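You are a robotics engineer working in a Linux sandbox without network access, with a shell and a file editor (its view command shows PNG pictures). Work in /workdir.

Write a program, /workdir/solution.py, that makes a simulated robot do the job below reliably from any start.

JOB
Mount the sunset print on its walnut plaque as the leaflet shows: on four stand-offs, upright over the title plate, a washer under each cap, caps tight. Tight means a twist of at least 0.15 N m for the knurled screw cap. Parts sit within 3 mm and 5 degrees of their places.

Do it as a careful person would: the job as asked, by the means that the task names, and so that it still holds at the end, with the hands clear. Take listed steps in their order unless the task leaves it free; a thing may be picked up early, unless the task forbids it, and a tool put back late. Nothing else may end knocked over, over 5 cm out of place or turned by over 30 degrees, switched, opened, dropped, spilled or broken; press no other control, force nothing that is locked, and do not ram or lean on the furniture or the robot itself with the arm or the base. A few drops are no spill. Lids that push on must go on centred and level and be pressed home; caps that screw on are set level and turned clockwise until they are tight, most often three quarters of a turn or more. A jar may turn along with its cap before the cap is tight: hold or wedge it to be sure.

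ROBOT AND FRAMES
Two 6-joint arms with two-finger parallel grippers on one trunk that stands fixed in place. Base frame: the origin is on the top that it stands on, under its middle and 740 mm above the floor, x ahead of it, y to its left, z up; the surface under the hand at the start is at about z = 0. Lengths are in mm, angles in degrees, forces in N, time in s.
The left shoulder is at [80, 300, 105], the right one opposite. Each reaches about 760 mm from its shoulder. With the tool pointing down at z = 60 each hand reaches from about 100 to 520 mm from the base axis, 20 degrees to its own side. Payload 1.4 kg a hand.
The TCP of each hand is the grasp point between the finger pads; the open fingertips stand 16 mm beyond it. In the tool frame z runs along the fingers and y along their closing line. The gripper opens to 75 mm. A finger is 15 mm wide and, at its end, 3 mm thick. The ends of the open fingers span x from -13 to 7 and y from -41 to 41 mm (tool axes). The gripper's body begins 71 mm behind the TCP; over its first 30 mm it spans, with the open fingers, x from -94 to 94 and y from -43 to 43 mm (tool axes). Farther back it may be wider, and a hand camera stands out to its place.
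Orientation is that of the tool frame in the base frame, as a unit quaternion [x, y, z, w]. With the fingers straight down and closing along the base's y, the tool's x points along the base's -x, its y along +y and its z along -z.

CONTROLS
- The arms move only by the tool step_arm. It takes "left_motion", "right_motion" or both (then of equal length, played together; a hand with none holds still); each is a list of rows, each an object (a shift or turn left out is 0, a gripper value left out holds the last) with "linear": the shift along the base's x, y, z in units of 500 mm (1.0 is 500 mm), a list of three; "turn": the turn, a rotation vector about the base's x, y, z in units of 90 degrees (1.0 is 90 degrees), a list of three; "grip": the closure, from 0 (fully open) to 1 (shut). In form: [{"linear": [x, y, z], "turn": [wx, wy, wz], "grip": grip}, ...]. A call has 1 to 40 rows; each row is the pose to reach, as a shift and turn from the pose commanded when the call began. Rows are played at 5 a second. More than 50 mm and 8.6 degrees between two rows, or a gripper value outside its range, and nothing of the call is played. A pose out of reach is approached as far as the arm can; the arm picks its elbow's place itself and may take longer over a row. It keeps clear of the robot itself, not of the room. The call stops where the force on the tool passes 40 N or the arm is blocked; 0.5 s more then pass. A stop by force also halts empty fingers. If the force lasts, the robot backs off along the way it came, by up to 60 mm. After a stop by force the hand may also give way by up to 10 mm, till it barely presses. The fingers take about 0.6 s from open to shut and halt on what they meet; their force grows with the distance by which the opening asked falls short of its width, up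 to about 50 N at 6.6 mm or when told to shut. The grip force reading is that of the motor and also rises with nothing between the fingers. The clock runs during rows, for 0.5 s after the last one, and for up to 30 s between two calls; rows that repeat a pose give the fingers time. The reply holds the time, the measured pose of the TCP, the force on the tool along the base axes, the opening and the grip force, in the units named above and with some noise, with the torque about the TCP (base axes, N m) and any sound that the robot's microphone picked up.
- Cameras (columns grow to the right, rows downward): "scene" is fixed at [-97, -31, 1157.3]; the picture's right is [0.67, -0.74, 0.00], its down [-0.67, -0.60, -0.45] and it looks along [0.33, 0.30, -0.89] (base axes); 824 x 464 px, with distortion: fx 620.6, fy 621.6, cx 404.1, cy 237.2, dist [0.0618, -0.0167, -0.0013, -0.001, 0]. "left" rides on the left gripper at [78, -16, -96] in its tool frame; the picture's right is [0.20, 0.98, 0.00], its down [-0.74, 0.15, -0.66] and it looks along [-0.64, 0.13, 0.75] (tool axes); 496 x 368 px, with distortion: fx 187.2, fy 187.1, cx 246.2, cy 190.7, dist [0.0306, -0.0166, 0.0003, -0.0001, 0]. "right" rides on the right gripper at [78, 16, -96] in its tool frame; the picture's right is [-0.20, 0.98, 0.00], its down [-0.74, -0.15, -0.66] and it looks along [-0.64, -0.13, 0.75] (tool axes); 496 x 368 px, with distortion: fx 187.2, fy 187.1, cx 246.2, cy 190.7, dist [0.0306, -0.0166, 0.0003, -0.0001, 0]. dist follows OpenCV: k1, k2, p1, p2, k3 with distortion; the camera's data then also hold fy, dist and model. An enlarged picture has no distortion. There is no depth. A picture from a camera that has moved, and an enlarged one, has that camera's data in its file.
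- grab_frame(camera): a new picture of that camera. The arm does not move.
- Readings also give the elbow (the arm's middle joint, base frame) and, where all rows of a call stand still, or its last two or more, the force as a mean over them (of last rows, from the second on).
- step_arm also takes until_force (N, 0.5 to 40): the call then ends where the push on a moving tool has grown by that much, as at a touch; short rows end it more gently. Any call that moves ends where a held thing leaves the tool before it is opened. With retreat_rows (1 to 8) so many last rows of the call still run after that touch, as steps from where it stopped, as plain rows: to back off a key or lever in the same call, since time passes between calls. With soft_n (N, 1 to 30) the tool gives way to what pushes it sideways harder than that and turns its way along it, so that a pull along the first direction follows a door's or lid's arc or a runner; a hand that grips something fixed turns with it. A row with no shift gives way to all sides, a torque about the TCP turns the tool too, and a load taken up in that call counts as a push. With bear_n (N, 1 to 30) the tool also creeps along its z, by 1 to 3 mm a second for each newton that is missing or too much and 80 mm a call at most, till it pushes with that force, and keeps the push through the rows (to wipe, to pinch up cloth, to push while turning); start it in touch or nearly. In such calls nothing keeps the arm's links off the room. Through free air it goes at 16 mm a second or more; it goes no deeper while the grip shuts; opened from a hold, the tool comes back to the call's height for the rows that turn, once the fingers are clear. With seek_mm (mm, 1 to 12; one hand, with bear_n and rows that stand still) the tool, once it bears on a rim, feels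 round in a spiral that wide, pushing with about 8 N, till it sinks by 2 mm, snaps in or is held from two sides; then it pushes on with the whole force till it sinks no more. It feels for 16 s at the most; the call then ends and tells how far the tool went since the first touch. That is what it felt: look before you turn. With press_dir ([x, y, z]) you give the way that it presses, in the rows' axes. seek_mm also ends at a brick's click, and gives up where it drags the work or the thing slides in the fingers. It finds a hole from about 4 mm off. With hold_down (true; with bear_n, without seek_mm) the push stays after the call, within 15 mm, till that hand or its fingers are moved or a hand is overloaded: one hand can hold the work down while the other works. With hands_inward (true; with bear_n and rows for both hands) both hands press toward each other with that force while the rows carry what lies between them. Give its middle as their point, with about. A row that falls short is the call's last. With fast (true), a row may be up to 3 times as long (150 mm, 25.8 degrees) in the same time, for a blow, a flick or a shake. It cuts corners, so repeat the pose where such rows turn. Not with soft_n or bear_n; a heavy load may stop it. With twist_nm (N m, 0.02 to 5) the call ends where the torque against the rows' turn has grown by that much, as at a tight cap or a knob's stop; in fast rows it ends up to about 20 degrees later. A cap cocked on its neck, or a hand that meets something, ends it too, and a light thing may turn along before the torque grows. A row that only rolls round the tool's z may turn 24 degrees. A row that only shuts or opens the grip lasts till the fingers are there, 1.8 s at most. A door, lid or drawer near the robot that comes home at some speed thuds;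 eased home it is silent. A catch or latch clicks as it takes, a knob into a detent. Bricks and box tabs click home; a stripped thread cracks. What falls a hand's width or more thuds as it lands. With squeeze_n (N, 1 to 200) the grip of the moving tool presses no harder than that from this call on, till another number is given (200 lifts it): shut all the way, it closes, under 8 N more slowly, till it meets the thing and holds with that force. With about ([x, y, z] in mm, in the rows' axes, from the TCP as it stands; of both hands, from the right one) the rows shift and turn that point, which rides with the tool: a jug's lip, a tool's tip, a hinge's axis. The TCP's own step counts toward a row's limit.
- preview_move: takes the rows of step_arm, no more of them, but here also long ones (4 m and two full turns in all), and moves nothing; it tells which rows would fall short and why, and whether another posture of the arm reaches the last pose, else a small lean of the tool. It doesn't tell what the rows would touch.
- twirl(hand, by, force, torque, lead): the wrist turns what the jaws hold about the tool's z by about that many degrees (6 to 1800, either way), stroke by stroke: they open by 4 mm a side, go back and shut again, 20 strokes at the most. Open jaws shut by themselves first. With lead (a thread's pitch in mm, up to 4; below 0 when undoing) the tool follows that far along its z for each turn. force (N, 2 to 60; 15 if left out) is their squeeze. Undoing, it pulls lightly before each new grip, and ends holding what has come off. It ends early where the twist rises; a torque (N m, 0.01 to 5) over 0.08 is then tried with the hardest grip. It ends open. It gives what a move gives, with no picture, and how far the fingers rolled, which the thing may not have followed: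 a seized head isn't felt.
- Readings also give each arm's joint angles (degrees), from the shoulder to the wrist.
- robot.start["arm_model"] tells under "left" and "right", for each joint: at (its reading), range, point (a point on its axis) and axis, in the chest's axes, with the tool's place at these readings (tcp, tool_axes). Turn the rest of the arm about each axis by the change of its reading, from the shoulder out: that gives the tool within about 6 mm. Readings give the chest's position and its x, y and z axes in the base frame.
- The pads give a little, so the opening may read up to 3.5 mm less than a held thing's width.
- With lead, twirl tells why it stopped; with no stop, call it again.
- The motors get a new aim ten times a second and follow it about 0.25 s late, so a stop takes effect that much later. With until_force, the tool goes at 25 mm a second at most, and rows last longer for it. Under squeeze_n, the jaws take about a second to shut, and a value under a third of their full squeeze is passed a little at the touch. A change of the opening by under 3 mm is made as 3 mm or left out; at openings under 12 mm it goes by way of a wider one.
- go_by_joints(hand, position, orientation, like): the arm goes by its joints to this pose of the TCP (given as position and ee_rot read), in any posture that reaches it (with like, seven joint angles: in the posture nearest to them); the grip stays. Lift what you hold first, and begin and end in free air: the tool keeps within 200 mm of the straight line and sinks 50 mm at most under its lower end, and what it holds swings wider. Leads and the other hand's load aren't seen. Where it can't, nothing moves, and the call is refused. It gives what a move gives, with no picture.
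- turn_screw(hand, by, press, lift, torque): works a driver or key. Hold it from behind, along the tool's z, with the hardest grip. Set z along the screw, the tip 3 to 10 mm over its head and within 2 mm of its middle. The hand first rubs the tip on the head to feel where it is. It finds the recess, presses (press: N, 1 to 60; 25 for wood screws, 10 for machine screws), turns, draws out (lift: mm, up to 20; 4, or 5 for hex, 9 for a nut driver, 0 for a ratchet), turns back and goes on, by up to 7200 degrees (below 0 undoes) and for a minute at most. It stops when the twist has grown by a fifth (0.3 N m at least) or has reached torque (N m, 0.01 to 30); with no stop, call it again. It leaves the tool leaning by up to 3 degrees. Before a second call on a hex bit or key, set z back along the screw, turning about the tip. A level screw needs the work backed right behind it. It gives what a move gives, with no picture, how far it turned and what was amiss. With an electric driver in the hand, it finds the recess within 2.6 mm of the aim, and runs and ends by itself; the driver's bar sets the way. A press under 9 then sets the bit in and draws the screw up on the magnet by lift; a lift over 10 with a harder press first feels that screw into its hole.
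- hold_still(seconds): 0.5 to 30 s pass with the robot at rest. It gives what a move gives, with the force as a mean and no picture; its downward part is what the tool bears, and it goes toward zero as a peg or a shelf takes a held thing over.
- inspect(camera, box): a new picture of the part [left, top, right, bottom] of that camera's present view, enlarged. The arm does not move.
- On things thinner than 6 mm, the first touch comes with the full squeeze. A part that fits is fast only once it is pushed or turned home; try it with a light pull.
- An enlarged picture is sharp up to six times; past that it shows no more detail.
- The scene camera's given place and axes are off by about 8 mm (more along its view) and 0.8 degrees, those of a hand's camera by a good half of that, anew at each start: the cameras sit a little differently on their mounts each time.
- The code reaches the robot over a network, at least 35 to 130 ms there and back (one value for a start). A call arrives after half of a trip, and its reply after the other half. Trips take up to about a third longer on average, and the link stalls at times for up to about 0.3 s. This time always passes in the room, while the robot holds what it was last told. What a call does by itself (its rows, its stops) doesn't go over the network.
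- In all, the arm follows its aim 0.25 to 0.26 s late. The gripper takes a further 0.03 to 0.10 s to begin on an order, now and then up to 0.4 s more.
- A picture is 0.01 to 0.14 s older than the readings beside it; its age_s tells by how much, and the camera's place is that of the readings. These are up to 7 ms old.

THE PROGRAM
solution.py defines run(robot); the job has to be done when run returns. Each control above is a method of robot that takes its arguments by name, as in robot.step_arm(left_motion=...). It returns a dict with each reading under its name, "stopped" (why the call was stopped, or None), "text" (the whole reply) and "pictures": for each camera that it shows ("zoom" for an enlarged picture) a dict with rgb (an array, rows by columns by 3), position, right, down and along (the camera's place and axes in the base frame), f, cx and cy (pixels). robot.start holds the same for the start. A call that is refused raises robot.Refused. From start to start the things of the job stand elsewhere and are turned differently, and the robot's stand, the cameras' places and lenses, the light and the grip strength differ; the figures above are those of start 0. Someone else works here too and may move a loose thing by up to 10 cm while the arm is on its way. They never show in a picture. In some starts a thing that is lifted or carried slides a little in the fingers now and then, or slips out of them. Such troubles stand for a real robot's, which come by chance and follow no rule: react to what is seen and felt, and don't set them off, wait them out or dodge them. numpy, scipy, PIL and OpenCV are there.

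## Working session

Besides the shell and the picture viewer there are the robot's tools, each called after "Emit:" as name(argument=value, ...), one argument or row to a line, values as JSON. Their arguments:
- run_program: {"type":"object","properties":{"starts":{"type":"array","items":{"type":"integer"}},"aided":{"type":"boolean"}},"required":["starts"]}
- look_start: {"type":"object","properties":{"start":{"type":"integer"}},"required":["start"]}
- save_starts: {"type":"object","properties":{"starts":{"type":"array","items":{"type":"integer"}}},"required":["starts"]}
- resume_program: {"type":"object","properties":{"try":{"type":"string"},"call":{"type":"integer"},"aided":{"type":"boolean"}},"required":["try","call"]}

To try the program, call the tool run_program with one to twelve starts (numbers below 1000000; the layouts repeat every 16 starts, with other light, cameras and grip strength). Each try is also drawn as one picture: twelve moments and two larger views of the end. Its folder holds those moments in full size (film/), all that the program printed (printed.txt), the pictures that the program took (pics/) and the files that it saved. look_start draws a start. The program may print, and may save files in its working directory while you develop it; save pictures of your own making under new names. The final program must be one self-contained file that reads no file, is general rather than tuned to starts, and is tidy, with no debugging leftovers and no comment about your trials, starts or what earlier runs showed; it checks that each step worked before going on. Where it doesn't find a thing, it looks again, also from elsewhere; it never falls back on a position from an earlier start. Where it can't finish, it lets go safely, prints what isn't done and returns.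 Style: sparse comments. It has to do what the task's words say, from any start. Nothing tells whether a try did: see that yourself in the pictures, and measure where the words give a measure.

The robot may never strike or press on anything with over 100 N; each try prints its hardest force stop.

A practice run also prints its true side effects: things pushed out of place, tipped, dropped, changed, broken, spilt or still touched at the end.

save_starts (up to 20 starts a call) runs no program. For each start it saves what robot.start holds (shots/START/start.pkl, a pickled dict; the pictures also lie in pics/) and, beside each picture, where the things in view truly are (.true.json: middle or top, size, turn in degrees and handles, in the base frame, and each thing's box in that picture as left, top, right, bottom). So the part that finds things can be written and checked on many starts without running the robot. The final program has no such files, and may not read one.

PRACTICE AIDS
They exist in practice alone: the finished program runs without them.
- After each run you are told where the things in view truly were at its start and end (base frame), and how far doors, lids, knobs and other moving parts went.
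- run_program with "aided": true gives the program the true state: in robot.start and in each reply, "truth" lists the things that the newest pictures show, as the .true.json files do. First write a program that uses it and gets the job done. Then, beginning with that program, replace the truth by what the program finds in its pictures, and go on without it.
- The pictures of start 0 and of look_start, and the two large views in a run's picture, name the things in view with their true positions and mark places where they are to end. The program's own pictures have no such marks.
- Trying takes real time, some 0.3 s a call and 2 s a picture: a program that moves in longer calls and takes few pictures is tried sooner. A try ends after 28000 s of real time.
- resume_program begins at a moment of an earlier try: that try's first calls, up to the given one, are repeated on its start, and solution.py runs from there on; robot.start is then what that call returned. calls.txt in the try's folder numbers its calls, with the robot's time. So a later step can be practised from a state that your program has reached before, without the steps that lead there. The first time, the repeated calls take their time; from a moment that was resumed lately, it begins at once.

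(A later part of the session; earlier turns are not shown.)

```bash
cd /workdir && cat src/arm.py src/belief.py src/find.py src/job.py
```

```text
VERBOSE = False  #D
class Setback(Exception):
    """A step went wrong in a way that another try may mend."""


class Stopped(Setback):
    """The robot ended a move early."""


class Blind(Setback):
    """No hand's camera can be taken to where it would see a thing."""


def stride(A, B):
    """The size of a step between two poses in mm, a turn counted like the shift that takes as long."""
    d = gap(A, B)
    return max(np.linalg.norm(d[:3]), 5.6 * np.linalg.norm(d[3:]))


def fewest_turns(J, off):
    """Joint turns that undo an error, by the joints whose jerks disturb least."""
    J, off, best = np.r_[J, np.diag([.25] * 5 + [.08])], np.r_[off, np.zeros(6)], []
    for used in map(np.array, list(itertools.product((0, 1), repeat=6))[1:]):
        turns = -np.linalg.lstsq(J * used, off, rcond=None)[0] * used
        jerks = np.log1p((.15 * np.linalg.norm(J, axis=0)) ** 2) @ used
        best.append((jerks + 2.5 * np.sum((off + J @ turns) ** 2), np.clip(turns, -4, 4)))
    return min(best, key=lambda b: b[0])[1]


class Arm:
    """One arm. Joint angles are as read; poses are true ones, as far as the belief knows the arm's errors."""
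    SOFT, FRICTION = vec(.7, .7, .7, 3., 3., 3.), vec(.45, .2, .2, .55, .55, .75)
    LOCAL = np.r_[[1.2] * 3, [.3] * 3]

    def __init__(self, robot, side, belief):
        self.robot, self.side, self.belief = robot, side, belief
        self.chain = Chain(side, robot.start['arm_model'][side], robot.start['chest position'][2])
        self.trim, self.kick, self.gain, self.hold = np.zeros((2, 6)), np.zeros((2, 6)), np.ones(3), None
        # base shift, joint offsets, camera shift and turn, backlash, what remains near the present posture
        self.at = belief.add(np.r_[np.zeros(15), [.1] * 6, np.zeros(6)],
                             np.r_[[25.] * 3, 1., 1., 1., 4., 3., 3., [6.] * 3, [.5] * 3, [.05] * 6, self.LOCAL])
        self.aim = self.q = self.angles(robot.start)
        self.note(robot.start)
        home = self.chain.fk(self.q)
        self.mount = inv(home) @ View(robot.start['pictures'][side]).T
        belief.learn(lambda x: gap(self.tool(x=x), home)[:3], self.at, doubt(4., 0.)[:3, :3])
        self.wide = self.make_view(robot.start['pictures'][side])

    def angles(self, reply):
        """The joint angles, refined by the position, which is read more finely."""
        q = self.chain.angles(reply[self.side + '_joint angles'])
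        p = self.chain.fk(q)[:3, 3]
        J = np.stack([(self.chain.fk(q + d * 1e-3)[:3, 3] - p) * 1e3 for d in np.eye(6)], 1)
        return q + np.linalg.solve(J.T @ J + 9 * np.eye(6), J.T @ (reply[self.side + '_position'] - p))

    def note(self, reply):
        q = self.angles(reply)
        self.belief.fade(self.at[21:], .985 * self.near(q), self.LOCAL)
        self.q, self.joints = q, list(reply[self.side + '_joint angles'])
        self.width, self.squeeze = reply[self.side + '_width'], reply[self.side + '_grip_force']
        self.force, self.torque = vec(*reply[self.side + '_wrist_force']), vec(*reply[self.side + '_ft_torque'])
        low, high = self.lags(q)
        self.slack = np.clip(1.3 * (2 * (self.aim - q) - low - high) / (high - low), -1, 1)

    def near(self, q):
        return math.exp(-(np.abs(q - self.q).max() / 50) ** 2)

    def lags(self, q):
        """By how much the joints trail their aims on their ways down and up, from weight and friction."""
        F = np.array(self.chain.frames(q))
        axes = F[range(6), :3, (2, 1, 1, 1, 2, 0)]

        def torque(p, weight, joints=6):
            return weight / 1000 * np.cross(axes, p - F[:6, :3, 3])[:, 2] * (np.arange(6) < joints)

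        own = torque(F[2, :3, 3], 8.8, 2) + torque(F[3, :3, 3], 7.4, 3) + torque(app(F[6], (-30., 0., -105.)), 9.8)
        load = torque(app(F[6], self.hold.held()[:3, 3]), self.hold.weight) if self.hold else 0.
        friction = self.FRICTION + .25 * self.SOFT * np.abs(own + load)
        return self.SOFT * (load + .06 * own) + np.outer((-1, 1), friction) + self.trim

    def tool(self, q=None, slack=0., x=None, local=1.):
        e = (self.belief.x if x is None else x)[self.at]
        if q is None:
            q, slack = self.q, self.slack
        return moved(shifted(self.chain.fk(q + e[3:9] - e[15:21] * slack), e[:3]), local * e[21:])

    def pose(self, x=None):
        return self.tool(x=x)

    def lens(self, x=None):
        """The camera's pose in the tool frame."""
        return moved(self.mount, (self.belief.x if x is None else x)[self.at][9:15])

    def solve(self, T):
        e = self.belief.x[self.at]
        q = self.chain.ik(shifted(moved(T, -e[21:]), -e[:3]))
        return None if q is None else q - e[3:9]

    def make_view(self, pic):
        view = View(pic, self.gain)
        view.source, view.q, view.slack, view.width = self, self.q, self.slack, self.width
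        self.gain = view.gain
        self.place(view)
        return view.covered(self.hulls() + self.load())

    def hulls(self):
        return [app(self.tool(), hull) for hull in hand_hulls(self.width)]

    def load(self):
        return [app(self.tool(), self.hold.points())] if self.hold else []

    def camera(self, view, x=None):
        return self.tool(view.q, view.slack, x, self.near(view.q)) @ self.lens(x)

    def shake(self, view):
        """How far (mm, degrees) the camera may have been from there."""
        return self.LOCAL * math.sqrt(1.02 - self.near(view.q) ** 2)

    def place(self, view):
        view.T = self.camera(view)

    def find_fingers(self, views):
        """Learns from the fingers' outline where the camera sits on the hand."""
        bare = [v.bare() for v in views]
        for v in bare:
            v.T = self.mount
        along = self.mount[:3, 2]
        fit = max((track(bare, finger_model, np.eye(4), doubt(6., .3), (14, 8, 4, 2, 2), pose(p=d * along))
                   for d in (-7, 0, 7)), key=Fit.hits)
        tip = vec(3., 0., 12.)
        seen = app(inv(self.mount) @ fit.T, tip)
        if fit.share() > .55 and fit.spread(tip) < 1.5:
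            self.belief.learn(lambda x: app(self.lens(x), seen) - tip, self.at, np.eye(3) * .7 ** 2)

    def call(self, name, **args):
        reply = getattr(self.robot, name)(**args)
        self.note(reply)
        return reply

    def play(self, aims, grip=None, **options):
        """Plays joint aims as rows."""
        fk, rows, last = self.chain.fk, [], self.aim
        for aim in aims:
            aim = np.clip(aim, self.chain.lo + .1, self.chain.hi - .1)
            n = int(stride(fk(aim), fk(last)) / (138 if options.get('fast') else 46)) + 1
            rows += [last + (aim - last) * (i + 1) / n for i in range(n)]
            last = aim
        for i in range(0, len(rows), 40):
            part = rows[i:i + 40]
            steps = [gap(fk(aim), fk(self.aim)) for aim in part]
            motion = [{'linear': (d[:3] / 500).tolist(), 'turn': (d[3:] / 90).tolist()} for d in steps]
            if grip is not None:
                motion = [dict(row, grip=1 - grip / 75) for row in motion]
            self.aim = part[-1]
            reply = self.call('step_arm', **{self.side + '_motion': motion}, **options)
            if reply['stopped']:
                self.aim = self.q
                raise Stopped(reply['stopped'])
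            if 'out of reach' in reply['text']:
                short = np.abs(self.aim - self.q).max()
                self.settle()
                if short > 8:
                    raise Setback('a pose is out of reach')

    def settle(self):
        """Makes the commanded pose, from which rows count, the present one."""
        q = self.q
        T = self.chain.fk(q)
        with contextlib.suppress(self.robot.Refused):
            reply = self.robot.go_by_joints(hand=self.side, position=T[:3, 3].tolist(), like=self.joints,
                                            orientation=Rot.from_matrix(T[:3, :3]).as_quat().tolist())
            self.aim = q
            self.note(reply)

    def follow(self, path, pace=34., **options):
        """Goes through these joint angles, aiming ahead by what friction holds back."""
        if any(q is None for q in path):
            raise Setback('a pose is out of reach')
        points = np.array([self.q, *path])
        tools = [self.chain.fk(q) for q in points]
        lengths = [max(stride(a, b), 4 * np.abs(p - q).max(), 1e-3)
                   for a, b, p, q in zip(tools, tools[1:], points, points[1:])]
        marks = np.r_[0, np.cumsum(lengths)]
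        left, stops = min(1.5, pace), [marks[-1]]
        while stops[0] > 1.3 * left:
            stops.insert(0, stops[0] - left)
            left = min(3 * left, pace)
        stops = np.union1d(stops, [m for m, d in zip(marks[1:], lengths) if d > 20])
        last, aims = self.q, []
        low, high = self.lags(last)
        side = (self.aim - last - low) / (high - low)
        for s in stops:
            q = vec(*(np.interp(s, marks, column) for column in points.T))
            side = np.where((np.ptp(points, axis=0) > .15) & (q != last), q > last, np.clip(side, 0, 1))
            low, high = self.lags(q)
            aims.append(q + low + side * (high - low))
            last = q
        self.play(aims + aims[-1:], **options)
        for j in np.nonzero((np.abs(points[-1] - points[-2]) > 1.5) & (np.abs(self.q - last) < .7) & (self.hold is None))[0]:
            self.trim[int(side[j]), j] += .1 * (last - self.q)[j]

    def straight(self, T, start=None):
        """Joint angles along a straight line to this pose, or None."""
        start = self.tool() if start is None else start
        n = int(stride(T, start) / 12) + 1
        path = [self.solve(moved(start, gap(T, start) * (i + 1) / n)) for i in range(n)]
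        return None if min(map(self.chain.room, path)) < -1.5 else path

    def slide(self, T, pace=12., within=None):
        """Goes straight to a pose, and corrects until it is within so many mm."""
        path = self.straight(T)
        if path is None:
            raise Setback('a pose is out of reach')
        self.follow(path, pace)
        self.kick = np.zeros((2, 6))
        for _ in range(5 * (within is not None)):
            turns = path[-1] - self.q
            if np.linalg.norm(gap(T, self.tool())[:3]) < within or np.abs(turns).max() < .2:
                break
            self.adjust(turns * (np.abs(turns) >= .2))

    def rise(self, height, pace=12.):
        """Goes straight up as far as it can, swinging the fingers outward where the wrist needs that."""
        path = [leaning(self, shifted(self.tool(), h * UP), 0.) for h in np.arange(height, 0., -9.)[::-1]]
        if path := list(itertools.takewhile(lambda q: q is not None, path)):
            self.follow(path, pace)

    def jog(self, *goals):
        """Turns some joints a little, step after step; the others are left to their friction."""
        aims, q = [self.aim], self.q
        for goal in goals:
            low, high = self.lags(goal) + self.kick
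            aim = np.where(goal == q, aims[-1], goal + np.where(goal > q, high, low))
            # with the wrist nearly folded, a sudden step would upset its other joints
            rows = 1 + int(np.abs(aim - aims[-1]).max() * min(6., abs(math.tan(math.radians(q[4])))) / 2)
            aims, q = [*aims, *np.linspace(aims[-1], aim, rows + 1)[1:], aim, aim], goal
        self.play(aims[1:])

    def adjust(self, turns, back=np.zeros(6)):
        """Turns joints, some after a step back, and learns by how much they fall short."""
        goal = self.q + turns
        self.jog(*[self.q + back] * int(back.any()), goal)
        for j in np.nonzero(turns)[0]:
            side = int(turns[j] > back[j])
            self.kick[side, j] = np.clip(self.kick[side, j] + .45 * (goal - self.q)[j], -1, 1)

    def misses(self, points, goals, turns=0.):
        """By how much (x, y) points of the tool would miss their goals if the shoulder alone took them down, and their heights."""
        at, on = (app(self.tool(self.q + turns + d, self.slack), points) for d in (0., .01 * np.eye(6)[1]))
        off, way = at - goals, on - at
        return off - way * off[:, 2:] / way[:, 2:] * (1, 1, 0)

    def line_up(self, points, goals, height, within, over=2.5):
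        """Brings points of the tool over their goals. Joints move in jerks, so as few as will do are tried until it fits."""
        scale = vec(within, within, over)
        for n in range(30):
            off = self.misses(points, goals)
            left = (off - height * UP) / scale
            if np.linalg.norm(left, axis=1).max() < 1 + n / 30:
                return
            J = np.stack([(self.misses(points, goals, .01 * d) - off) * 100 for d in np.eye(6)], -1)
            rise, J = J[:, 2].mean(0), (J / scale[:, None]).reshape(-1, 6) / math.sqrt(len(off))
            turns = fewest_turns(J, left.ravel() / math.sqrt(len(off)))
            back = np.where(np.abs(rise) > .5, np.sign(rise), -np.sign(self.slack + 1e-6))
            start = self.q  #D
            self.adjust(turns, .6 * back * (turns != 0) * (np.abs(turns) < .35))
            if VERBOSE: print('      up', n, off.round(1).tolist(), turns, self.q - start)  #D
        print('    line_up gave up', off)  #D

    def dip(self, point, z):
        """Takes a point of the tool to this height by the shoulder alone, which does not make it skid where it touches."""
        shoulder = np.eye(6)[1]
        at, on = (app(self.tool(self.q + d * shoulder, self.slack), point)[2] for d in (0., 1.))
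        self.jog(self.q + shoulder * (z - at) / (on - at))

    def grip(self, width, rows=2, **options):
        self.play([self.aim] * rows, grip=width, **options)

    def widen(self, width):
        """Opens the fingers in small steps, so that they push what they meet and do not strike it."""
        steps = np.arange(width, self.width + 3., -3.3)[::-1]
        self.call('step_arm', **{self.side + '_motion': [{'grip': 1 - w / 75} for w in (*steps, width)]})

    def picture(self, name, **args):
        """A picture taken at rest."""
        for _ in range(3):
            pic, = getattr(self.robot, name)(camera=self.side, **args)['pictures'].values()
            if stride(View(pic).T, self.chain.fk(self.q) @ self.mount) < 1.2:
                break
            self.call('hold_still', seconds=.5)
        return self.make_view(pic)

    def look(self):
        self.wide = self.picture('grab_frame')
        return self.wide

    def zoom(self, point, span):
        """An enlarged picture, span mm wide at this point."""
        return self.picture('inspect', box=self.wide.box(app(inv(self.tool() @ self.lens()), point), span))


class Belief:
    """Kalman filter over the arms' errors and the places of the large things."""

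    def __init__(self):
        self.x, self.P = np.zeros(0), np.zeros((0, 0))

    def add(self, mean, sigma):
        n = len(self.x)
        self.x = np.r_[self.x, np.zeros(len(mean))]
        self.P = np.pad(self.P, (0, len(mean)))
        at = np.arange(n, len(self.x))
        self.reset(at, mean, sigma)
        return at

    def reset(self, at, mean, sigma):
        self.x[at] = mean
        self.P[at, :] = self.P[:, at] = 0
        self.P[at, at] = np.square(sigma)

    def loosen(self, at, sigma):
        self.P[at, at] += np.square(sigma)

    def fade(self, at, kept, sigma):
        """Lets errors of size sigma give way to new ones."""
        self.x[at] *= kept
        self.P[at, :] *= kept
        self.P[:, at] *= kept
        self.loosen(at, sigma * math.sqrt(1 - kept ** 2))

    def slope(self, f, at, x):
        y = f(x)
        J = np.zeros((len(y), len(x)))
        for i in at:
            J[:, i] = (f(x + .01 * (np.arange(len(x)) == i)) - y) / .01
        return y, J

    def spread(self, f, at):
        J = self.slope(f, at, self.x)[1]
        return J @ self.P @ J.T

    def learn(self, f, at, noise, gate=np.inf):
        """Takes in that f(state) is zero within noise, unless that is too unlikely."""
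        x = self.x
        for _ in range(3):
            y, J = self.slope(f, at, x)
            y += J @ (self.x - x)
            S = np.linalg.inv(J @ self.P @ J.T + noise)
            K = self.P @ J.T @ S
            x, last = self.x - K @ y, x
            if np.abs(x - last).max() < .5:
                break
        surprise = y @ S @ y
        if surprise < gate:
            A = np.eye(len(x)) - K @ J
            self.x, self.P = x, A @ self.P @ A.T + K @ noise @ K.T
        return surprise


class Map:
    """A grid over the table."""

    def __init__(self, step, x=(-40, 760), y=(-800, 1200)):
        self.step, self.origin = step, vec(x[0], y[0])
        self.xy = np.stack(np.meshgrid(np.arange(*x, step), np.arange(*y, step), indexing='ij'), -1)

    def seen(self, view, z):
        """The picture laid on the level z, and how well each cell is seen."""
        P = np.dstack([self.xy, np.full(self.xy.shape[:2], z)])
        px, way = view.project(P), unit(view.T[:3, 3] - P)
        blur = max(.5, .35 * self.step * view.f[0] / 300)
        return sample(cv2.GaussianBlur(view.img, (0, 0), blur), px), view.clear(px) * soft(way[..., 2], .3, 1.) ** 2

    def evidence(self, views, z, tests):
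        total, weight = np.zeros((len(tests),) + self.xy.shape[:2]), .02
        for view in views:
            c, w = self.seen(view, z)
            total += [(2 * test(c) - 1) * w for test in tests]
            weight = weight + w
        return dict(zip(tests, (total / weight).astype(np.float32)))

    def read(self, values, P):
        at = (P[..., :2] - self.origin) / self.step
        return ndimage.map_coordinates(values, np.moveaxis(at, -1, 0), order=1, mode='nearest')


def within(P, size, grow=0.):
    return (np.abs(P[..., :2]) < size[:2] + grow).all(-1)


def plaque_pattern(P, mounted):
    inner, title = within(P, PLAQUE, -6), within(P - (0, -74.7, 0), vec(40., 9.))
    sheet = within(P - SEAT, PRINT, 4) & mounted
    return {is_walnut: inner * ~title * ~sheet - 1. * (within(P, PLAQUE, 26) & ~within(P, PLAQUE, 8)),
            is_sky: 4. * title + sheet * (P[..., 1] > 20), is_hills: 1. * sheet * (P[..., 1] < 0)}


def board_pattern(P):
    return {is_pine: within(P, BOARD, -6) - 1. * (within(P, BOARD, 26) & ~within(P, BOARD, 8))}


def print_pattern(P):
    inner, outer = within(P, PRINT, -5), within(P, PRINT, 24) & ~within(P, PRINT, 8)
    return {is_hills: inner * (P[..., 1] < -10) - .5 * outer, is_sky: inner * (P[..., 1] > 10) - .5 * outer,
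            is_table: .4 * outer}


def overlay(values, kernel):
    return cv2.filter2D(values, -1, kernel.astype(np.float32), borderType=cv2.BORDER_CONSTANT)


def matches(views, pattern, z, yaws=None, count=3):
    """The likeliest places (x, y, yaw) of a pattern of colours, with their scores."""
    grid, patch = Map(8), Map(8, (-184, 185), (-184, 185))
    P = np.dstack([patch.xy, 0 * patch.xy[..., 0]])
    maps = grid.evidence(views, z, list(pattern(P)))
    yaws, scores = np.arange(-180, 180, 8) if yaws is None else yaws, []
    for yaw in yaws:
        kernels = pattern(P @ rz(yaw))
        scores.append(sum(1.6 * overlay(maps[t], k) - .6 * overlay(np.abs(maps[t]), np.abs(k)) for t, k in kernels.items())
                      / sum(np.abs(k).sum() for k in kernels.values()))
    scores, out = np.array(scores), []
    for _ in range(count):
        k, i, j = np.unravel_index(scores.argmax(), scores.shape)
        out.append((vec(*grid.xy[i, j], yaws[k]), scores[k, i, j]))
        near = np.linalg.norm(grid.xy - grid.xy[i, j], axis=-1) < 70
        scores[(np.abs(wrap(yaws - yaws[k])) < 50)[:, None, None] & near] = -1
    return out


class Thing:
    """A large flat thing whose place the belief keeps."""

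    def __init__(self, belief, model, pattern, z, top):
        self.belief, self.model, self.pattern, self.z, self.top = belief, model, pattern, z, top
        self.uses = self.at = belief.add(np.zeros(3), np.ones(3))
        self.known = False

    def pose(self, x=None):
        px, py, yaw = (self.belief.x if x is None else x)[self.at]
        return pose(rz(yaw), (px, py, self.z))

    def measure(self, view, close=None, start=None):
        """Fits the thing in this picture and in an enlarged one from the same place."""
        source, belief = view.source, self.belief
        source.place(view)
        eye, T0, at = view.T, self.pose(), np.union1d(source.at, self.uses)

        def appears(x):
            return eye @ inv(source.camera(view, x)) @ self.pose(x)

        way = gap(T0, eye)[:3]
        swing = np.block([[np.eye(3), np.cross(np.eye(3), way).T * np.pi / 180], [np.zeros((3, 3)), np.eye(3)]])
        play = swing * source.shake(view) ** 2 @ swing.T + np.pad(np.outer(way, way), (0, 3)) * .0015 ** 2
        cov = belief.spread(lambda x: gap(appears(x), T0), at) + play
        wide = 2.5 * Fit(T0, cov).spread(vec(80., 60., 0.)) * view.f[0] / max(eye[2, 3] - self.top, .6 * np.linalg.norm(way))
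        fit = track([view], self.model, T0, cov, [r for r in (32, 20, 12, 7) if r < 1.6 * wide] + [4, 2], start)
        if close is not None:
            close.T = view.T
            fit = track([view, close], self.model, T0, cov, (5, 3, 2), fit.T)
        fit.view, fit.appears, fit.play, fit.at = view, appears, play, at
        return fit

    def shown(self, view):
        """How many points of its edges this picture should show, those seen aslant counting less."""
        rim = app(self.pose(), np.concatenate([e.P for e in self.model(app(inv(self.pose()), view.T[:3, 3]), None)]))
        return (view.clear(view.project(rim)) * unit(view.T[:3, 3] - rim)[:, 2]).sum()

    def accept(self, fit, share=.55):
        """Learns from a fit, unless it is poor or too far from what is believed."""
        if fit.hits() < 30 or fit.share() < share:
            return False
        blur = np.linalg.inv(fit.info + 1e-6 * np.eye(6))
        return self.belief.learn(lambda x: gap(fit.appears(x), fit.T) - blur @ fit.pull, fit.at, blur + fit.play, 40.) < 40.

    def watch(self, view, close=None, share=.55):
        """Learns from this picture if it shows the thing. Gives the fit or None."""
        fit = self.measure(view, close)
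        return fit if self.accept(fit, share) else None

    def find(self, views):
        """Searches these pictures for the thing. Once known, it is not expected to have turned far."""
        belief, best = self.belief, None
        saved, yaw = (belief.x.copy(), belief.P.copy()), belief.x[self.at[2]]
        for view in views:
            view.source.place(view)
        for place, score in matches(views, self.pattern, self.top, np.arange(-44, 45, 8) + yaw if self.known else None):
            if score < .25:
                break
            belief.reset(self.at, place, (15., 15., 8.))
            for view in sorted(views, key=self.shown, reverse=True)[:2]:
                fit = self.measure(view)
                fit.worth = fit.hits() * fit.share() ** 2 * score
                sure = fit.share() > .6 and fit.hits() > 50 and fit.spread(vec(80., 60., 0.)) < 4
                if sure and (best is None or fit.worth > best[0].worth):
                    best = fit, place
        if best:
            belief.reset(self.at, best[1], (40., 40., 20.))
        if best is None or not self.accept(best[0]):
            belief.x, belief.P = saved
            return False
        self.known = True
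        for view in views:
            if view is not best[0].view:
                self.watch(view)
        return True


class Survey:
    """Finds the plaque, the print, the board and the small parts."""

    def __init__(self, scene):
        self.scene, self.todo = scene, list(scene.arms)

    def step(self):
        scene = self.scene
        if self.todo:
            scene.survey(self.todo[0])
            scene.park(self.todo.pop(0))
            return False
        if not (scene.plaque.known and scene.print.known):
            scene.search()
            raise Setback('the plaque or the print is not to be seen')
        scene.rest = shifted(scene.print.pose(), -PRINT[2] * UP)
        view = scene.overhead.look()
        for thing in sorted(scene.things, key=lambda thing: -thing.known * thing.shown(view)):
            if thing.known:
                fit = thing.watch(view)
                print('  overhead', thing.top, scene.belief.x[thing.at], fit and (round(fit.share(), 2), int(fit.hits())))  #D
        print('  parts', [(p.kind.name[0], *p.middle[:2].round().astype(int).tolist(), round(float(max(p.votes.values())), 1)) for p in scene.parts], 'wall', scene.room.wall)  #D
        return True

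    def recover(self):
        self.scene.recover()

    def give_up(self):
        pass


def carry_out(stage, setbacks=10):
    """Runs a stage to its end. Gives the last setback if it cannot be finished."""
    trouble, last = False, 'too many tries'
    for _ in range(60):
        try:
            if trouble:
                trouble = False
                stage.recover()
            stage.scene.robot.checkpoint(type(stage).__name__, STATE)  #D
            if stage.step():
                return None
        except (Setback, stage.scene.robot.Refused) as why:
            trouble, last, setbacks = True, why, setbacks - 1
            print('SETBACK', why, traceback.extract_tb(why.__traceback__)[1:][-3:] and [f.name for f in traceback.extract_tb(why.__traceback__)[1:]])  #D
            if setbacks < 0:
                break
    return last


def finish(scene, stages):
    global STATE  #D
    STATE = scene, stages  #D
    while stages and not (why := carry_out(stages[0][1])):
        stages.pop(0)
        if len(stages) < UNTIL: return  #D
    if stages:
        print(f'Not done: {", ".join(name for name, _ in stages)} ({why}).')
        with contextlib.suppress(Setback, scene.robot.Refused):
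            stages[0][1].recover()
        with contextlib.suppress(Setback, scene.robot.Refused):
            stages[0][1].give_up()
    for arm in scene.arms:
        with contextlib.suppress(Setback, scene.robot.Refused):
            scene.lift(arm)
            scene.park(arm)


def run(robot):
    scene = Scene(robot)
    finish(scene, [('finding the parts', Survey(scene)), ('the stand-offs', Hardware(scene, BARREL)),
                   ('the print', Mounting(scene)), ('the washers', Hardware(scene, WASHER)), ('the caps', Caps(scene))])
```

```bash
cd /workdir && cat src/kin.py; cat dev.py t7.py show.py; cat exp/base.py exp/full.py
```

```text
import contextlib
import copy
import functools
import itertools
import math
import numpy as np
import cv2
from scipy import ndimage
from scipy.spatial import ConvexHull
from scipy.spatial.transform import Rotation as Rot

UP = np.array([0., 0., 1.])


def vec(*a):
    return np.array(a, float)


def unit(v):
    return v / np.linalg.norm(v, axis=-1, keepdims=True)


def wrap(a):
    return (a + 180.) % 360. - 180.


def rotv(v):
    return Rot.from_rotvec(np.radians(v)).as_matrix()


def logr(R):
    return np.degrees(Rot.from_matrix(R).as_rotvec())


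def rx(a):
    c, s = math.cos(math.radians(a)), math.sin(math.radians(a))
    return np.array([[1, 0, 0], [0, c, -s], [0, s, c]])


def ry(a):
    c, s = math.cos(math.radians(a)), math.sin(math.radians(a))
    return np.array([[c, 0, s], [0, 1, 0], [-s, 0, c]])


def rz(a):
    c, s = math.cos(math.radians(a)), math.sin(math.radians(a))
    return np.array([[c, -s, 0], [s, c, 0], [0, 0, 1]])


def pose(R=np.eye(3), p=(0, 0, 0)):
    T = np.eye(4)
    T[:3, :3], T[:3, 3] = R, p
    return T


def inv(T):
    return pose(T[:3, :3].T, -T[:3, :3].T @ T[:3, 3])


def app(T, P):
    return np.asarray(P, float) @ T[:3, :3].T + T[:3, 3]


def shifted(T, d):
    return pose(T[:3, :3], T[:3, 3] + d)


def heading(v):
    return math.degrees(math.atan2(v[1], v[0]))


def down(yaw, lean=0.):
    """Fingers down, the camera looking toward yaw; lean swings the fingertips that way."""
    return rz(yaw) @ ry(180. - lean)


class Chain:
    """Kinematics of one arm. Angles: base, shoulder, elbow, wrist pitch, wrist yaw, roll."""
    SHOULDER, UPPER, FORE, DROP, WRIST = 20., 264., 245., 60., 74.
    HAND = vec(-44., 0., -166.3)

    def __init__(self, side, model, chest_z):
        self.sign = 1. if side == 'right' else -1.
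        self.base = vec(*model['point'][0][:2], chest_z)
        lim = np.array([self.angles(r) for r in np.array(model['range']).T])
        self.lo, self.hi = lim.min(0), lim.max(0)

    def angles(self, j):
        return vec(self.sign * j[0], j[1], j[3], j[4], self.sign * (90. - j[5]), self.sign * j[6])

    def frames(self, q):
        R = rz(q[0])
        out = [pose(R, self.base)]
        for step, turn in (((self.SHOULDER, 0, 0), ry(q[1])), ((0, 0, self.UPPER), ry(q[2] - 90.)),
                           ((self.FORE, 0, self.DROP), ry(q[3])), ((self.WRIST, 0, 0), rz(q[4])),
                           ((0, 0, 0), rx(q[5]))):
            out.append(out[-1] @ pose(turn, step))
        return out + [out[-1] @ pose(ry(90.)) @ pose(p=-self.HAND)]

    def fk(self, q):
        return self.frames(q)[-1]

    def ik(self, T):
        w = app(T, self.HAND) - self.base
        a1 = heading(w)
        M = rz(-a1) @ T[:3, :3] @ ry(-90.)
        a5 = math.degrees(math.asin(np.clip(M[1, 0], -1, 1)))
        pitch = math.degrees(math.atan2(-M[2, 0], M[0, 0]))
        a6 = math.degrees(math.atan2(-M[1, 2], M[1, 1]))
        r = math.hypot(w[0], w[1]) - self.SHOULDER - self.WRIST * math.cos(math.radians(pitch))
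        h = w[2] + self.WRIST * math.sin(math.radians(pitch))
        d, fore = math.hypot(r, h), math.hypot(self.FORE, self.DROP)
        if not abs(self.UPPER - fore) + 1 < d < self.UPPER + fore - .01:
            return None
        a2 = math.degrees(math.atan2(r, h) - math.acos((self.UPPER ** 2 + d * d - fore ** 2) / (2 * self.UPPER * d)))
        bend = 180. - math.degrees(math.acos((self.UPPER ** 2 + fore ** 2 - d * d) / (2 * self.UPPER * fore)))
        a3 = bend + math.degrees(math.atan2(self.DROP, self.FORE))
        return vec(a1, a2, a3, wrap(pitch - a2 - a3 + 90.), a5, a6)

    def room(self, q):
        """Degrees left to the nearest joint limit or to the stretched elbow."""
        if q is None:
            return -99.
        return min((q - self.lo).min(), (self.hi - q).min(), (q[2] - 22.) / 2)
import json,pickle,glob,os,sys,time
for f in 'kin cam edge things belief arm find parts room scene hands sheet caps'.split()+os.environ.get('MORE','').split():
    exec(compile(open(f'/workdir/src/{f}.py').read(),f'/workdir/src/{f}.py','exec'))
from tile import tile
np.set_printoptions(precision=2,suppress=True,linewidth=170)
def loadpic(path):
    d=json.load(open(path[:-4]+'.json'));d['rgb']=cv2.imread(path)[:,:,::-1].copy();return d
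def load(path): return View(loadpic(path))
def draw(v,T,model,z=2,im=None,col=(255,255,0)):
    if im is None: im=cv2.resize((v.rgb[:,:,::-1]*(.6+.4*v.open[...,None])).astype(np.uint8),None,fx=z,fy=z,interpolation=cv2.INTER_CUBIC)
    eye=app(inv(T),v.T[:3,3])
    for e in model(eye,v):
        if not len(e.P):continue
        P,_=e.seen_from(eye);px=v.pix(app(inv(v.T)@T,P))
        for p in px[v.clear(px)]: cv2.circle(im,tuple(np.round(((p+.5)*z-.5)*16).astype(int).tolist()),14,col,-1,cv2.LINE_AA,4)
    return im
class Fake: pass
def survey_data(d):
    """arms and views of a logged survey run"""
    L=pickle.load(open(d+'/log.pkl','rb'));r=Fake();r.start=dict(L[0]['out']);r.start['pictures']={c:loadpic(f'{d}/pics/000_{c}.png') for c in ('left','right')}
    B=Belief();arms={s:Arm(r,s,B) for s in ('left','right')};views={s:[arms[s].make_view(r.start['pictures'][s])] for s in arms}
    files={s:sorted(glob.glob(f'{d}/pics/*_{s}.png'))[1:] for s in arms};cmd={s:a.chain.fk(a.q) for s,a in arms.items()};truth={}
    for e in L:
        for t in e['out'].get('truth') or []: truth[(t['name'],tuple(t['centre']))]=t
        if e['name']=='step_arm':
            for s,a in arms.items():
                if s+'_motion' in e['args']:
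                    w=e['args'][s+'_motion'][-1];cmd[s]=moved(cmd[s],np.r_[vec(*w['linear'])*500,vec(*w['turn'])*90]);a.aim=a.chain.ik(cmd[s]);a.note(e['out'])
        if e['name']=='grab_frame':
            s=e['args']['camera'];p=loadpic(files[s].pop(0));a=arms[s];a.q=a.chain.ik(View(p).T@inv(a.mount));views[s].append(a.make_view(p))
    return r,B,arms,views,list(truth.values())
def unstash(k):
    v=View.__new__(View);v.__dict__.update(k['view']);v.rgb=cv2.imdecode(v.jpg,1);v.open=cv2.imdecode(v.mask,0).astype(np.float32);v.img=(v.rgb*v.gain).astype(np.float32);return v
def _set(v,d):
    v.__dict__.update(d)
    if 'img' not in d: v.img=(v.rgb*v.gain).astype(np.float32);v.open=np.unpackbits(v.open)[:v.h*v.w].reshape(v.h,v.w).astype(np.float32)
def _copy(v):
    c=View.__new__(View);c.__dict__.update(v.__dict__);return c
View.__setstate__,View.__copy__=_set,_copy
def ck(run,tag='Mounting',n=0):
    fs=sorted(glob.glob(f'/workdir/runs/{run}/ck_*_{tag}.pkl'),key=lambda f:int(f.split('ck_')[1].split('_')[0])) if isinstance(tag,str) else glob.glob(f'/workdir/runs/{run}/ck_{tag}_*.pkl')
    path=fs[n]
    class U(pickle.Unpickler):
        def persistent_load(_,k): return Fake() if k=='robot' else cv2.imread(os.path.dirname(path)+'/'+k) if k.endswith('.png') else globals().get(k,Fake)
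    return U(open(path,'rb')).load()
RUNS={0:'023_start16',2:'022_start2',3:'023_start19',4:'023_start20',5:'023_start21',6:'022_start6',7:'023_start23',8:'022_start8',9:'023_start25',11:'023_start27',12:'023_start28',14:'023_start30',15:'023_start31'}
def layout(s):
    if s in RUNS: return ck(RUNS[s])[0]
    S=ck({1:'023_start17',10:'023_start26',13:'022_start13'}[s],'Hardware',-1)[0];S.stack=[39.]*4;S.parts=[p for p in S.parts if p.kind is not BARREL];return S
exec(open('dev.py').read())
import re
def own(ch,q,width,parts=False):
    hand=hand_points(ch.sign,round(width));F=np.array(ch.frames(q))
    P=app(F[6],hand[:,:3]);base,shoulder,elbow,wrist=F[:4,:3,3]
    def off(P,a,b):
        s=np.clip(((P-a)*(b-a)).sum(-1)/((b-a)**2).sum(-1),0,1);return np.linalg.norm(P-a-s[...,None]*(b-a),axis=-1)
    u=off(P,shoulder,elbow)-47-hand[:,3];b=off(P,base-105*UP,base-30*UP)-45-hand[:,3];c=off(P[:2],wrist,elbow+60*F[2,:3,2])-52
    return u.min().round(),hand[u.argmin()].round(),b.min().round(),c.min().round()
rows=[]
for d in sorted(glob.glob('runs/02[456]_start*')):
    if not os.path.exists(d+'/log.pkl'): continue
    L=pickle.load(open(d+'/log.pkl','rb'));st=L[0]['out']
    if 'arm_model' not in st: continue
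    ch={s:Chain(s,st['arm_model'][s],st['chest position'][2]) for s in('left','right')};last=-9;low=[]
    for n,e in enumerate(L):
        if e['name']!='step_arm' or not e['out']: continue
        for s in ch:
            if s+'_motion' in e['args']:
                q=ch[s].angles(e['out'][s+'_joint angles']);w=e['out'][s+'_width']
                if 'meet the robot' in e['out']['text']:
                    if n-last>4: print(d[5:],n,s[0],q.round(),round(w),own(ch[s],q,w),re.findall(r'short by ([\d.]+)',e['out']['text']))
                    last=n
                elif n-last>6:
                    o=own(ch[s],q,w)
                    if min(o[0],o[2],o[3])<8: low.append((min(o[0],o[2],o[3]),n,q.round(),round(w),o))
    for l in sorted(low,key=lambda l:l[0])[:2]: print('   ok',d[5:],*l[1:])
import sys
exec(open('/workdir/dev.py').read())
def keep(run): return pickle.load(open(f'/workdir/runs/{run}/keep.pkl','rb'))[0]
def pic(k,z=1.5):
    v=unstash(k);t=k['tag']
    K={'barrel':BARREL,'washer':WASHER,'cap':CAP}
    im=None
    if t in('examine','check','cap'): im=draw(v,k['T'],K[k['kind']].model,z)
    if t=='sight':
        im=draw(v,k['plaque'],lambda e,w:plaque_model(e,w,k['stack'],k['mounted']),z) if k['plaque'] is not None else draw(v,np.eye(4),lambda e,w:[],z)
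        w=v.bare();w.T=k['lens'];im=draw(w,k['H'],K[k['kind']].model,z,im,(0,0,255))
    if t=='lost': im=draw(v,k['plaque'],lambda e,w:plaque_model(e,w,k['stack'],k['mounted']),z)
    if t in('sheet','seated'):
        im=draw(v,k['P'],print_model,z)
        if k['plaque'] is not None: im=draw(v,k['plaque'],lambda e,w:plaque_model(e,w,k['stack'],False),z,im,(0,0,255))
    if im is None: im=draw(v,np.eye(4),lambda e,w:[],z)
    return im
if __name__=='__main__':
    Ks=[k for k in keep(sys.argv[1]) if k['tag'] in sys.argv[2].split(',')]
    print([(i,k['call']) for i,k in enumerate(Ks)])
    if len(sys.argv)>3:
        idx=eval('np.r_['+sys.argv[3]+']');cols=int(sys.argv[4]) if len(sys.argv)>4 else 3
        tile([pic(Ks[i]) for i in idx],cols,'/workdir/v/a.png',1700,[f"{i} {Ks[i]['tag']} {Ks[i]['call']}" for i in idx])


import pickle,time,traceback,os,io,sys,glob
np.set_printoptions(precision=2,suppress=True,linewidth=170)
T0=time.time();LIMIT=45;CAPS=4
class Enough(Exception): pass
import builtins
DBG=[]
def print(*a,**k):
    if not DBG: DBG.append(open('dbg.txt','w'))
    builtins.print(*a,file=DBG[0],flush=True)
    if str(a[0]).startswith(('Not done','ENOUGH')): builtins.print(*a)
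class Log:
    def __init__(s,robot):
        s.r=robot; s.log=[]; s.start=robot.start; s.Refused=robot.Refused; s.tag=None; s.truth={}; s.keep=[]
        s.log.append(dict(name='start',args={},out={k:v for k,v in robot.start.items() if k!='pictures'},tag=None)); s.first=0; s.imgs={}
    def __getattr__(s,n):
        def f(**k):
            if time.time()-T0>LIMIT*60: raise Enough('real time is up')
            try: o=getattr(s.r,n)(**k)
            except s.Refused as e:
                s.log.append(dict(name=n,args=k,out=None,tag=str(e)));print('  ! refused',e);raise
            for t in o.get('truth') or []: s.truth[(t['name'],tuple(t['centre']))]=t
            s.log.append(dict(name=n,args=k,out={a:b for a,b in o.items() if a!='pictures'},tag=s.tag))
            if o['stopped'] or 'out of reach' in o['text']: print('  !',s.n(),n,o['stopped'],[l[:200] for l in o['text'].split('\n') if 'reach' in l])
            for l in o['text'].split('\n'):
                if 'sound' in l or 'heard' in l: print('  ~',s.n(),l[:150])
            return o
        return f
    def n(s): return s.first+len(s.log)-1
    def stash(s,tag,v,keep=False,**k):
        if not keep: v.source.place(v)
        d={a:b for a,b in v.__dict__.items() if a not in('source','img','rgb','open')}
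        d['jpg']=cv2.imencode('.png',v.rgb)[1];d['mask']=cv2.imencode('.png',v.open.astype(np.uint8))[1]
        s.keep.append(dict(tag=tag,view=d,lens=v.source.lens() if hasattr(v.source,'lens') else None,call=s.n(),**k))
    def save(s):
        pickle.dump(s.log,open('log.pkl','wb'));pickle.dump((s.keep,list(s.truth.values())),open('keep.pkl','wb'))
    def names(s): return {id(v):k for k,v in globals().items() if isinstance(v,(type,Kind,type(run))) and getattr(v,'__module__',None)==run.__module__ or k in('PRINT','UP')}
    def checkpoint(s,tag,state):
        names=s.names()
        class P(pickle.Pickler):
            def persistent_id(_,o):
                if o is s: return 'robot'
                if isinstance(o,np.ndarray) and o.dtype==np.uint8 and o.ndim==3:
                    if id(o) not in s.imgs:
                        s.imgs[id(o)]=(o,f'ck_img{len(s.imgs)}.png');cv2.imwrite(s.imgs[id(o)][1],o)
                    return s.imgs[id(o)][1]
                return names.get(id(o))
        S=state[0] if isinstance(state,tuple) else state
        with open(f'ck_{s.n()}_{tag}.pkl','wb') as f: P(f).dump(state)
        if tag!=s.tag: print(f'== {tag} call {s.n()} cpu {time.process_time():.0f} real {(time.time()-T0)/60:.1f}')
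        s.tag=tag
        if tag=='Caps' and state[1][0][1].placed is None and 4-len(state[1][0][1].studs)>=CAPS: raise Enough('caps')
    def restore(s,path):
        class U(pickle.Unpickler):
            def persistent_load(_,k): return s if k=='robot' else cv2.imread(os.path.dirname(path)+'/'+k) if k.endswith('.png') else globals()[k]
        s.first=int(os.path.basename(path).split('_')[1])
        return U(open(path,'rb')).load()
def _get(v):
    d=dict(v.__dict__);del d['img'];d['open']=np.packbits(v.open>0);return d
def _set(v,d):
    v.__dict__.update(d)
    if 'img' not in d: v.img=(v.rgb*v.gain).astype(np.float32);v.open=np.unpackbits(v.open)[:v.h*v.w].reshape(v.h,v.w).astype(np.float32)
def _copy(v):
    c=View.__new__(View);c.__dict__.update(v.__dict__);return c
View.__getstate__,View.__setstate__,View.__copy__=_get,_set,_copy
real_run=globals().get('run')
def run(robot):
    r=Log(robot)
    try: main(r)
    except Enough as e: print('ENOUGH',e,r.n(),f'{(time.time()-T0)/60:.0f} min')
    except Exception: print(traceback.format_exc());raise
    finally: print('END',r.n(),f'{(time.time()-T0)/60:.1f} min cpu {time.process_time():.0f}');r.save()
def show(tag,o): print('>>',tag,'|',' / '.join(l for l in o['text'].split('\n') if not l.startswith(('right_','chest','left_elbow','left_joint','left_ee','left_pos')))[:500])
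UNTIL=0;LIMIT=80
def main(r): real_run(r)
```

```bash
cd /workdir && python3 t7.py 2>&1 | head -80; cat src/cam.py
```

```text
   ok 024_start42 113 [-20. -20. 137.  73.  -6. -15.] 40 (np.float64(6.0), array([  80.,  -16., -100.,   16.]), np.float64(31.0), np.float64(105.0))
   ok 024_start42 120 [ -7.  -7. 143.  63. -10. -16.] 40 (np.float64(7.0), array([  80.,  -16., -100.,   16.]), np.float64(25.0), np.float64(113.0))
   ok 025_start48 52 [-15. -28. 144.  65.   1. -29.] 39 (np.float64(6.0), array([ 11.,  46., -62.,   0.]), np.float64(32.0), np.float64(120.0))
   ok 025_start48 53 [-15. -27. 148.  59.   1. -28.] 39 (np.float64(7.0), array([ 11.,  46., -62.,   0.]), np.float64(26.0), np.float64(122.0))
   ok 025_start58 78 [ -8. -12. 136.  76. -10. -18.] 40 (np.float64(7.0), array([  9.,  32., -30.,   0.]), np.float64(23.0), np.float64(100.0))
   ok 026_start64 153 [ 91.   0. 147.  42. -79.  10.] 21 (np.float64(5.0), array([  76.,  -16., -114.,   18.]), np.float64(37.0), np.float64(106.0))
   ok 026_start64 103 [-16. -26. 148.  59.   1. -25.] 40 (np.float64(7.0), array([  80.,  -16., -100.,   16.]), np.float64(29.0), np.float64(122.0))
026_start67 477 l [  3. -32. 146.  68.   1. -70.] 40 (np.float64(3.0), array([ -7.,  46., -62.,   0.]), np.float64(32.0), np.float64(124.0)) ['5.0']
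026_start67 759 l [  4. -32. 141.  73.   1. -68.] 40 (np.float64(9.0), array([ -7.,  46., -62.,   0.]), np.float64(40.0), np.float64(123.0)) ['4.0']
026_start67 782 l [  2. -32. 142.  72.   1. -66.] 40 (np.float64(6.0), array([ -7.,  46., -62.,   0.]), np.float64(36.0), np.float64(124.0)) ['3.0']
026_start67 804 l [  3. -32. 146.  70.   1. -76.] 40 (np.float64(4.0), array([-26.,  46., -62.,   0.]), np.float64(33.0), np.float64(124.0)) ['5.0']
026_start67 839 l [  4. -32. 143.  72.   1. -71.] 40 (np.float64(4.0), array([ -7.,  46., -62.,   0.]), np.float64(35.0), np.float64(124.0)) ['12.0']
026_start67 864 l [  3. -32. 143.  72.   1. -71.] 40 (np.float64(5.0), array([ -7.,  46., -62.,   0.]), np.float64(35.0), np.float64(124.0)) ['9.0']
026_start67 883 l [  4. -33. 142.  74.   1. -74.] 40 (np.float64(8.0), array([ -7.,  46., -62.,   0.]), np.float64(39.0), np.float64(124.0)) ['1.0']
026_start67 893 l [  4. -32. 143.  72.   1. -70.] 40 (np.float64(5.0), array([ -7.,  46., -62.,   0.]), np.float64(36.0), np.float64(124.0)) ['12.0']
026_start67 912 l [  3. -32. 143.  72.   1. -69.] 40 (np.float64(5.0), array([ -7.,  46., -62.,   0.]), np.float64(36.0), np.float64(124.0)) ['14.0']
   ok 026_start67 836 [  4. -33. 142.  73.   1. -71.] 40 (np.float64(6.0), array([ -7.,  46., -62.,   0.]), np.float64(37.0), np.float64(124.0))
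   ok 026_start67 858 [  4. -34. 142.  75.   1. -81.] 40 (np.float64(6.0), array([-26.,  46., -62.,   0.]), np.float64(37.0), np.float64(124.0))
026_start69 98 l [ -0. -32. 143.  73.  -1. -77.] 40 (np.float64(5.0), array([-26.,  46., -62.,   0.]), np.float64(35.0), np.float64(122.0)) ['6.0']
   ok 026_start69 159 [ -4. -26. 143.  67.  -1. -53.] 39 (np.float64(3.0), array([ 11.,  46., -62.,   0.]), np.float64(32.0), np.float64(122.0))
   ok 026_start69 160 [ -4. -24. 147.  61.  -1. -54.] 39 (np.float64(5.0), array([ 11.,  46., -62.,   0.]), np.float64(26.0), np.float64(122.0))
026_start70 205 l [ -9. -12. 135.  59.  -1.  20.] 40 (np.float64(4.0), array([  80.,  -16., -100.,   16.]), np.float64(43.0), np.float64(120.0)) ['3.0']
   ok 026_start74 79 [-17. -17. 146.  61.  -6. -16.] 40 (np.float64(-2.0), array([  80.,  -16., -100.,   16.]), np.float64(30.0), np.float64(116.0))
   ok 026_start74 80 [-17. -16. 146.  61.  -6. -16.] 20 (np.float64(-2.0), array([  80.,  -16., -100.,   16.]), np.float64(31.0), np.float64(116.0))
026_start78 610 l [ -4.  -5. 132.  82.  -9. -16.] 40 (np.float64(4.0), array([ 7., 24.,  0.,  0.]), np.float64(16.0), np.float64(93.0)) ['7.0']


TABLE = vec(112., 126., 98.)


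def soft(x, lo, hi):
    return np.clip((x - lo) / (hi - lo), 0., 1.)


def sample(img, px):
    flat = px.astype(np.float32).reshape(-1, px.shape[-2], 2)
    out = np.concatenate([cv2.remap(img, flat[i:i + 30000], None, cv2.INTER_LINEAR, borderMode=cv2.BORDER_REPLICATE)
                          for i in range(0, len(flat), 30000)])
    return out.reshape(px.shape[:-1] + img.shape[2:])


class View:
    """A picture with its camera. T takes camera coordinates to the base frame."""

    def __init__(self, pic, gain=np.ones(3)):
        self.rgb = pic['rgb']
        self.h, self.w = self.rgb.shape[:2]
        c = self.rgb[::4, ::4].reshape(-1, 3) + 1.
        green = c[(c[:, 1] > 1.03 * c[:, 0]) & (c[:, 1] > 1.12 * c[:, 2]) & (c[:, 1] > 70)]
        self.gain = TABLE / np.median(green, 0) if len(green) > .12 * len(c) else gain
        self.img = (self.rgb * self.gain).astype(np.float32)
        self.open = np.ones((self.h, self.w), np.float32)
        u, _, v = np.linalg.svd(np.c_[pic['right'], pic['down'], pic['along']])
        self.T = pose(u @ v, pic['position'])
        self.f = vec(pic['f'], pic.get('fy', pic['f']))
        self.c = vec(pic['cx'], pic['cy'])
        self.dist = np.asarray(pic.get('dist', np.zeros(5)), float)

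    def bend(self, n):
        k1, k2, p1, p2, k3 = self.dist
        x, y = n[..., 0], n[..., 1]
        r2 = np.minimum(x * x + y * y, 3.2)
        k = 1 + r2 * (k1 + r2 * (k2 + r2 * k3))
        return np.stack([x * k + 2 * p1 * x * y + p2 * (r2 + 2 * x * x),
                         y * k + p1 * (r2 + 2 * y * y) + 2 * p2 * x * y], -1)

    def pix(self, C):
        """Pixels of points given in camera coordinates."""
        n = C[..., :2] / np.maximum(C[..., 2:], 1.)
        px = (self.bend(n) if self.dist.any() else n) * self.f + self.c
        return np.where(C[..., 2:] > 1., np.clip(px, -9000, 9000), -9000.)

    def ray(self, px):
        d = (np.asarray(px, float) - self.c) / self.f
        n = d.copy()
        for _ in range(6 if self.dist.any() else 0):
            n += d - self.bend(n)
        return np.concatenate([n, np.ones_like(n[..., :1])], -1)

    def project(self, P):
        return self.pix(app(inv(self.T), P))

    def on_plane(self, px, z):
        d = self.ray(px) @ self.T[:3, :3].T
        return self.T[:3, 3] + d * ((z - self.T[2, 3]) / d[..., 2:])

    def clear(self, px, margin=2):
        """Whether these pixels lie in the picture and are not covered."""
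        inside = ((px >= margin) & (px <= vec(self.w, self.h) - 1 - margin)).all(-1)
        at = np.where(inside[..., None], px + .5, 0).astype(int)
        return inside & (self.open[at[..., 1], at[..., 0]] > 0)

    def covered(self, hulls, margin=1.5):
        """A copy that leaves out what lies behind these convex sets of points."""
        view = copy.copy(self)
        view.open = self.open.copy()
        for C in (app(inv(self.T), hull) for hull in hulls):
            C = C[C[:, 2] > 8]
            if len(C) > 2:
                outline = cv2.convexHull(np.round(self.pix(C)).astype(np.int32))
                cv2.fillConvexPoly(view.open, outline, 0.)
                cv2.polylines(view.open, [outline], True, 0., max(1, int(2 * margin * self.f[0] / max(120., C[:, 2].mean()))))
        return view

    def bare(self):
        view = copy.copy(self)
        view.open = np.ones_like(self.open)
        return view

    def box(self, C, span):
        """The part of the picture that is span mm wide round this point (camera coordinates)."""
        half = np.clip(span / 2 * self.f[0] / C[2], self.w / 12, self.w / 2) * vec(1., self.h / self.w)
        middle = np.clip(self.pix(C), half, vec(self.w, self.h) - half)
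        return [int(round(v)) for v in (*(middle - half), *(middle + half))]
```

```bash
cd /workdir && cp -r src src_026b 2>/dev/null; ls runs | tail -14; grep -h "^  seen" runs/026_start*/dbg.txt runs/025_start*/dbg.txt | awk '{print $2, $3}' | sort | awk '{k=$1; b=int($2*20)/20; c[k" "b]++} END {for (x in c) print x, c[x]}' | sort
```

```text
025_start54
025_start58
026_start64
026_start65
026_start67
026_start68
026_start69
026_start70
026_start72
026_start73
026_start74
026_start75
026_start78
026_start79
barrel 0 2
barrel 0.05 1
barrel 0.55 2
barrel 0.7 3
barrel 0.75 8
barrel 0.8 15
barrel 0.85 51
barrel 0.9 43
barrel 0.95 30
cap 0.25 1
cap 0.3 1
cap 0.4 1
cap 0.55 2
cap 0.6 4
cap 0.65 2
cap 0.7 1
cap 0.75 2
cap 0.8 7
cap 0.85 36
cap 0.9 58
cap 0.95 10
washer 0.75 2
washer 0.85 33
washer 0.9 65
washer 0.95 24
washer 1 3
```

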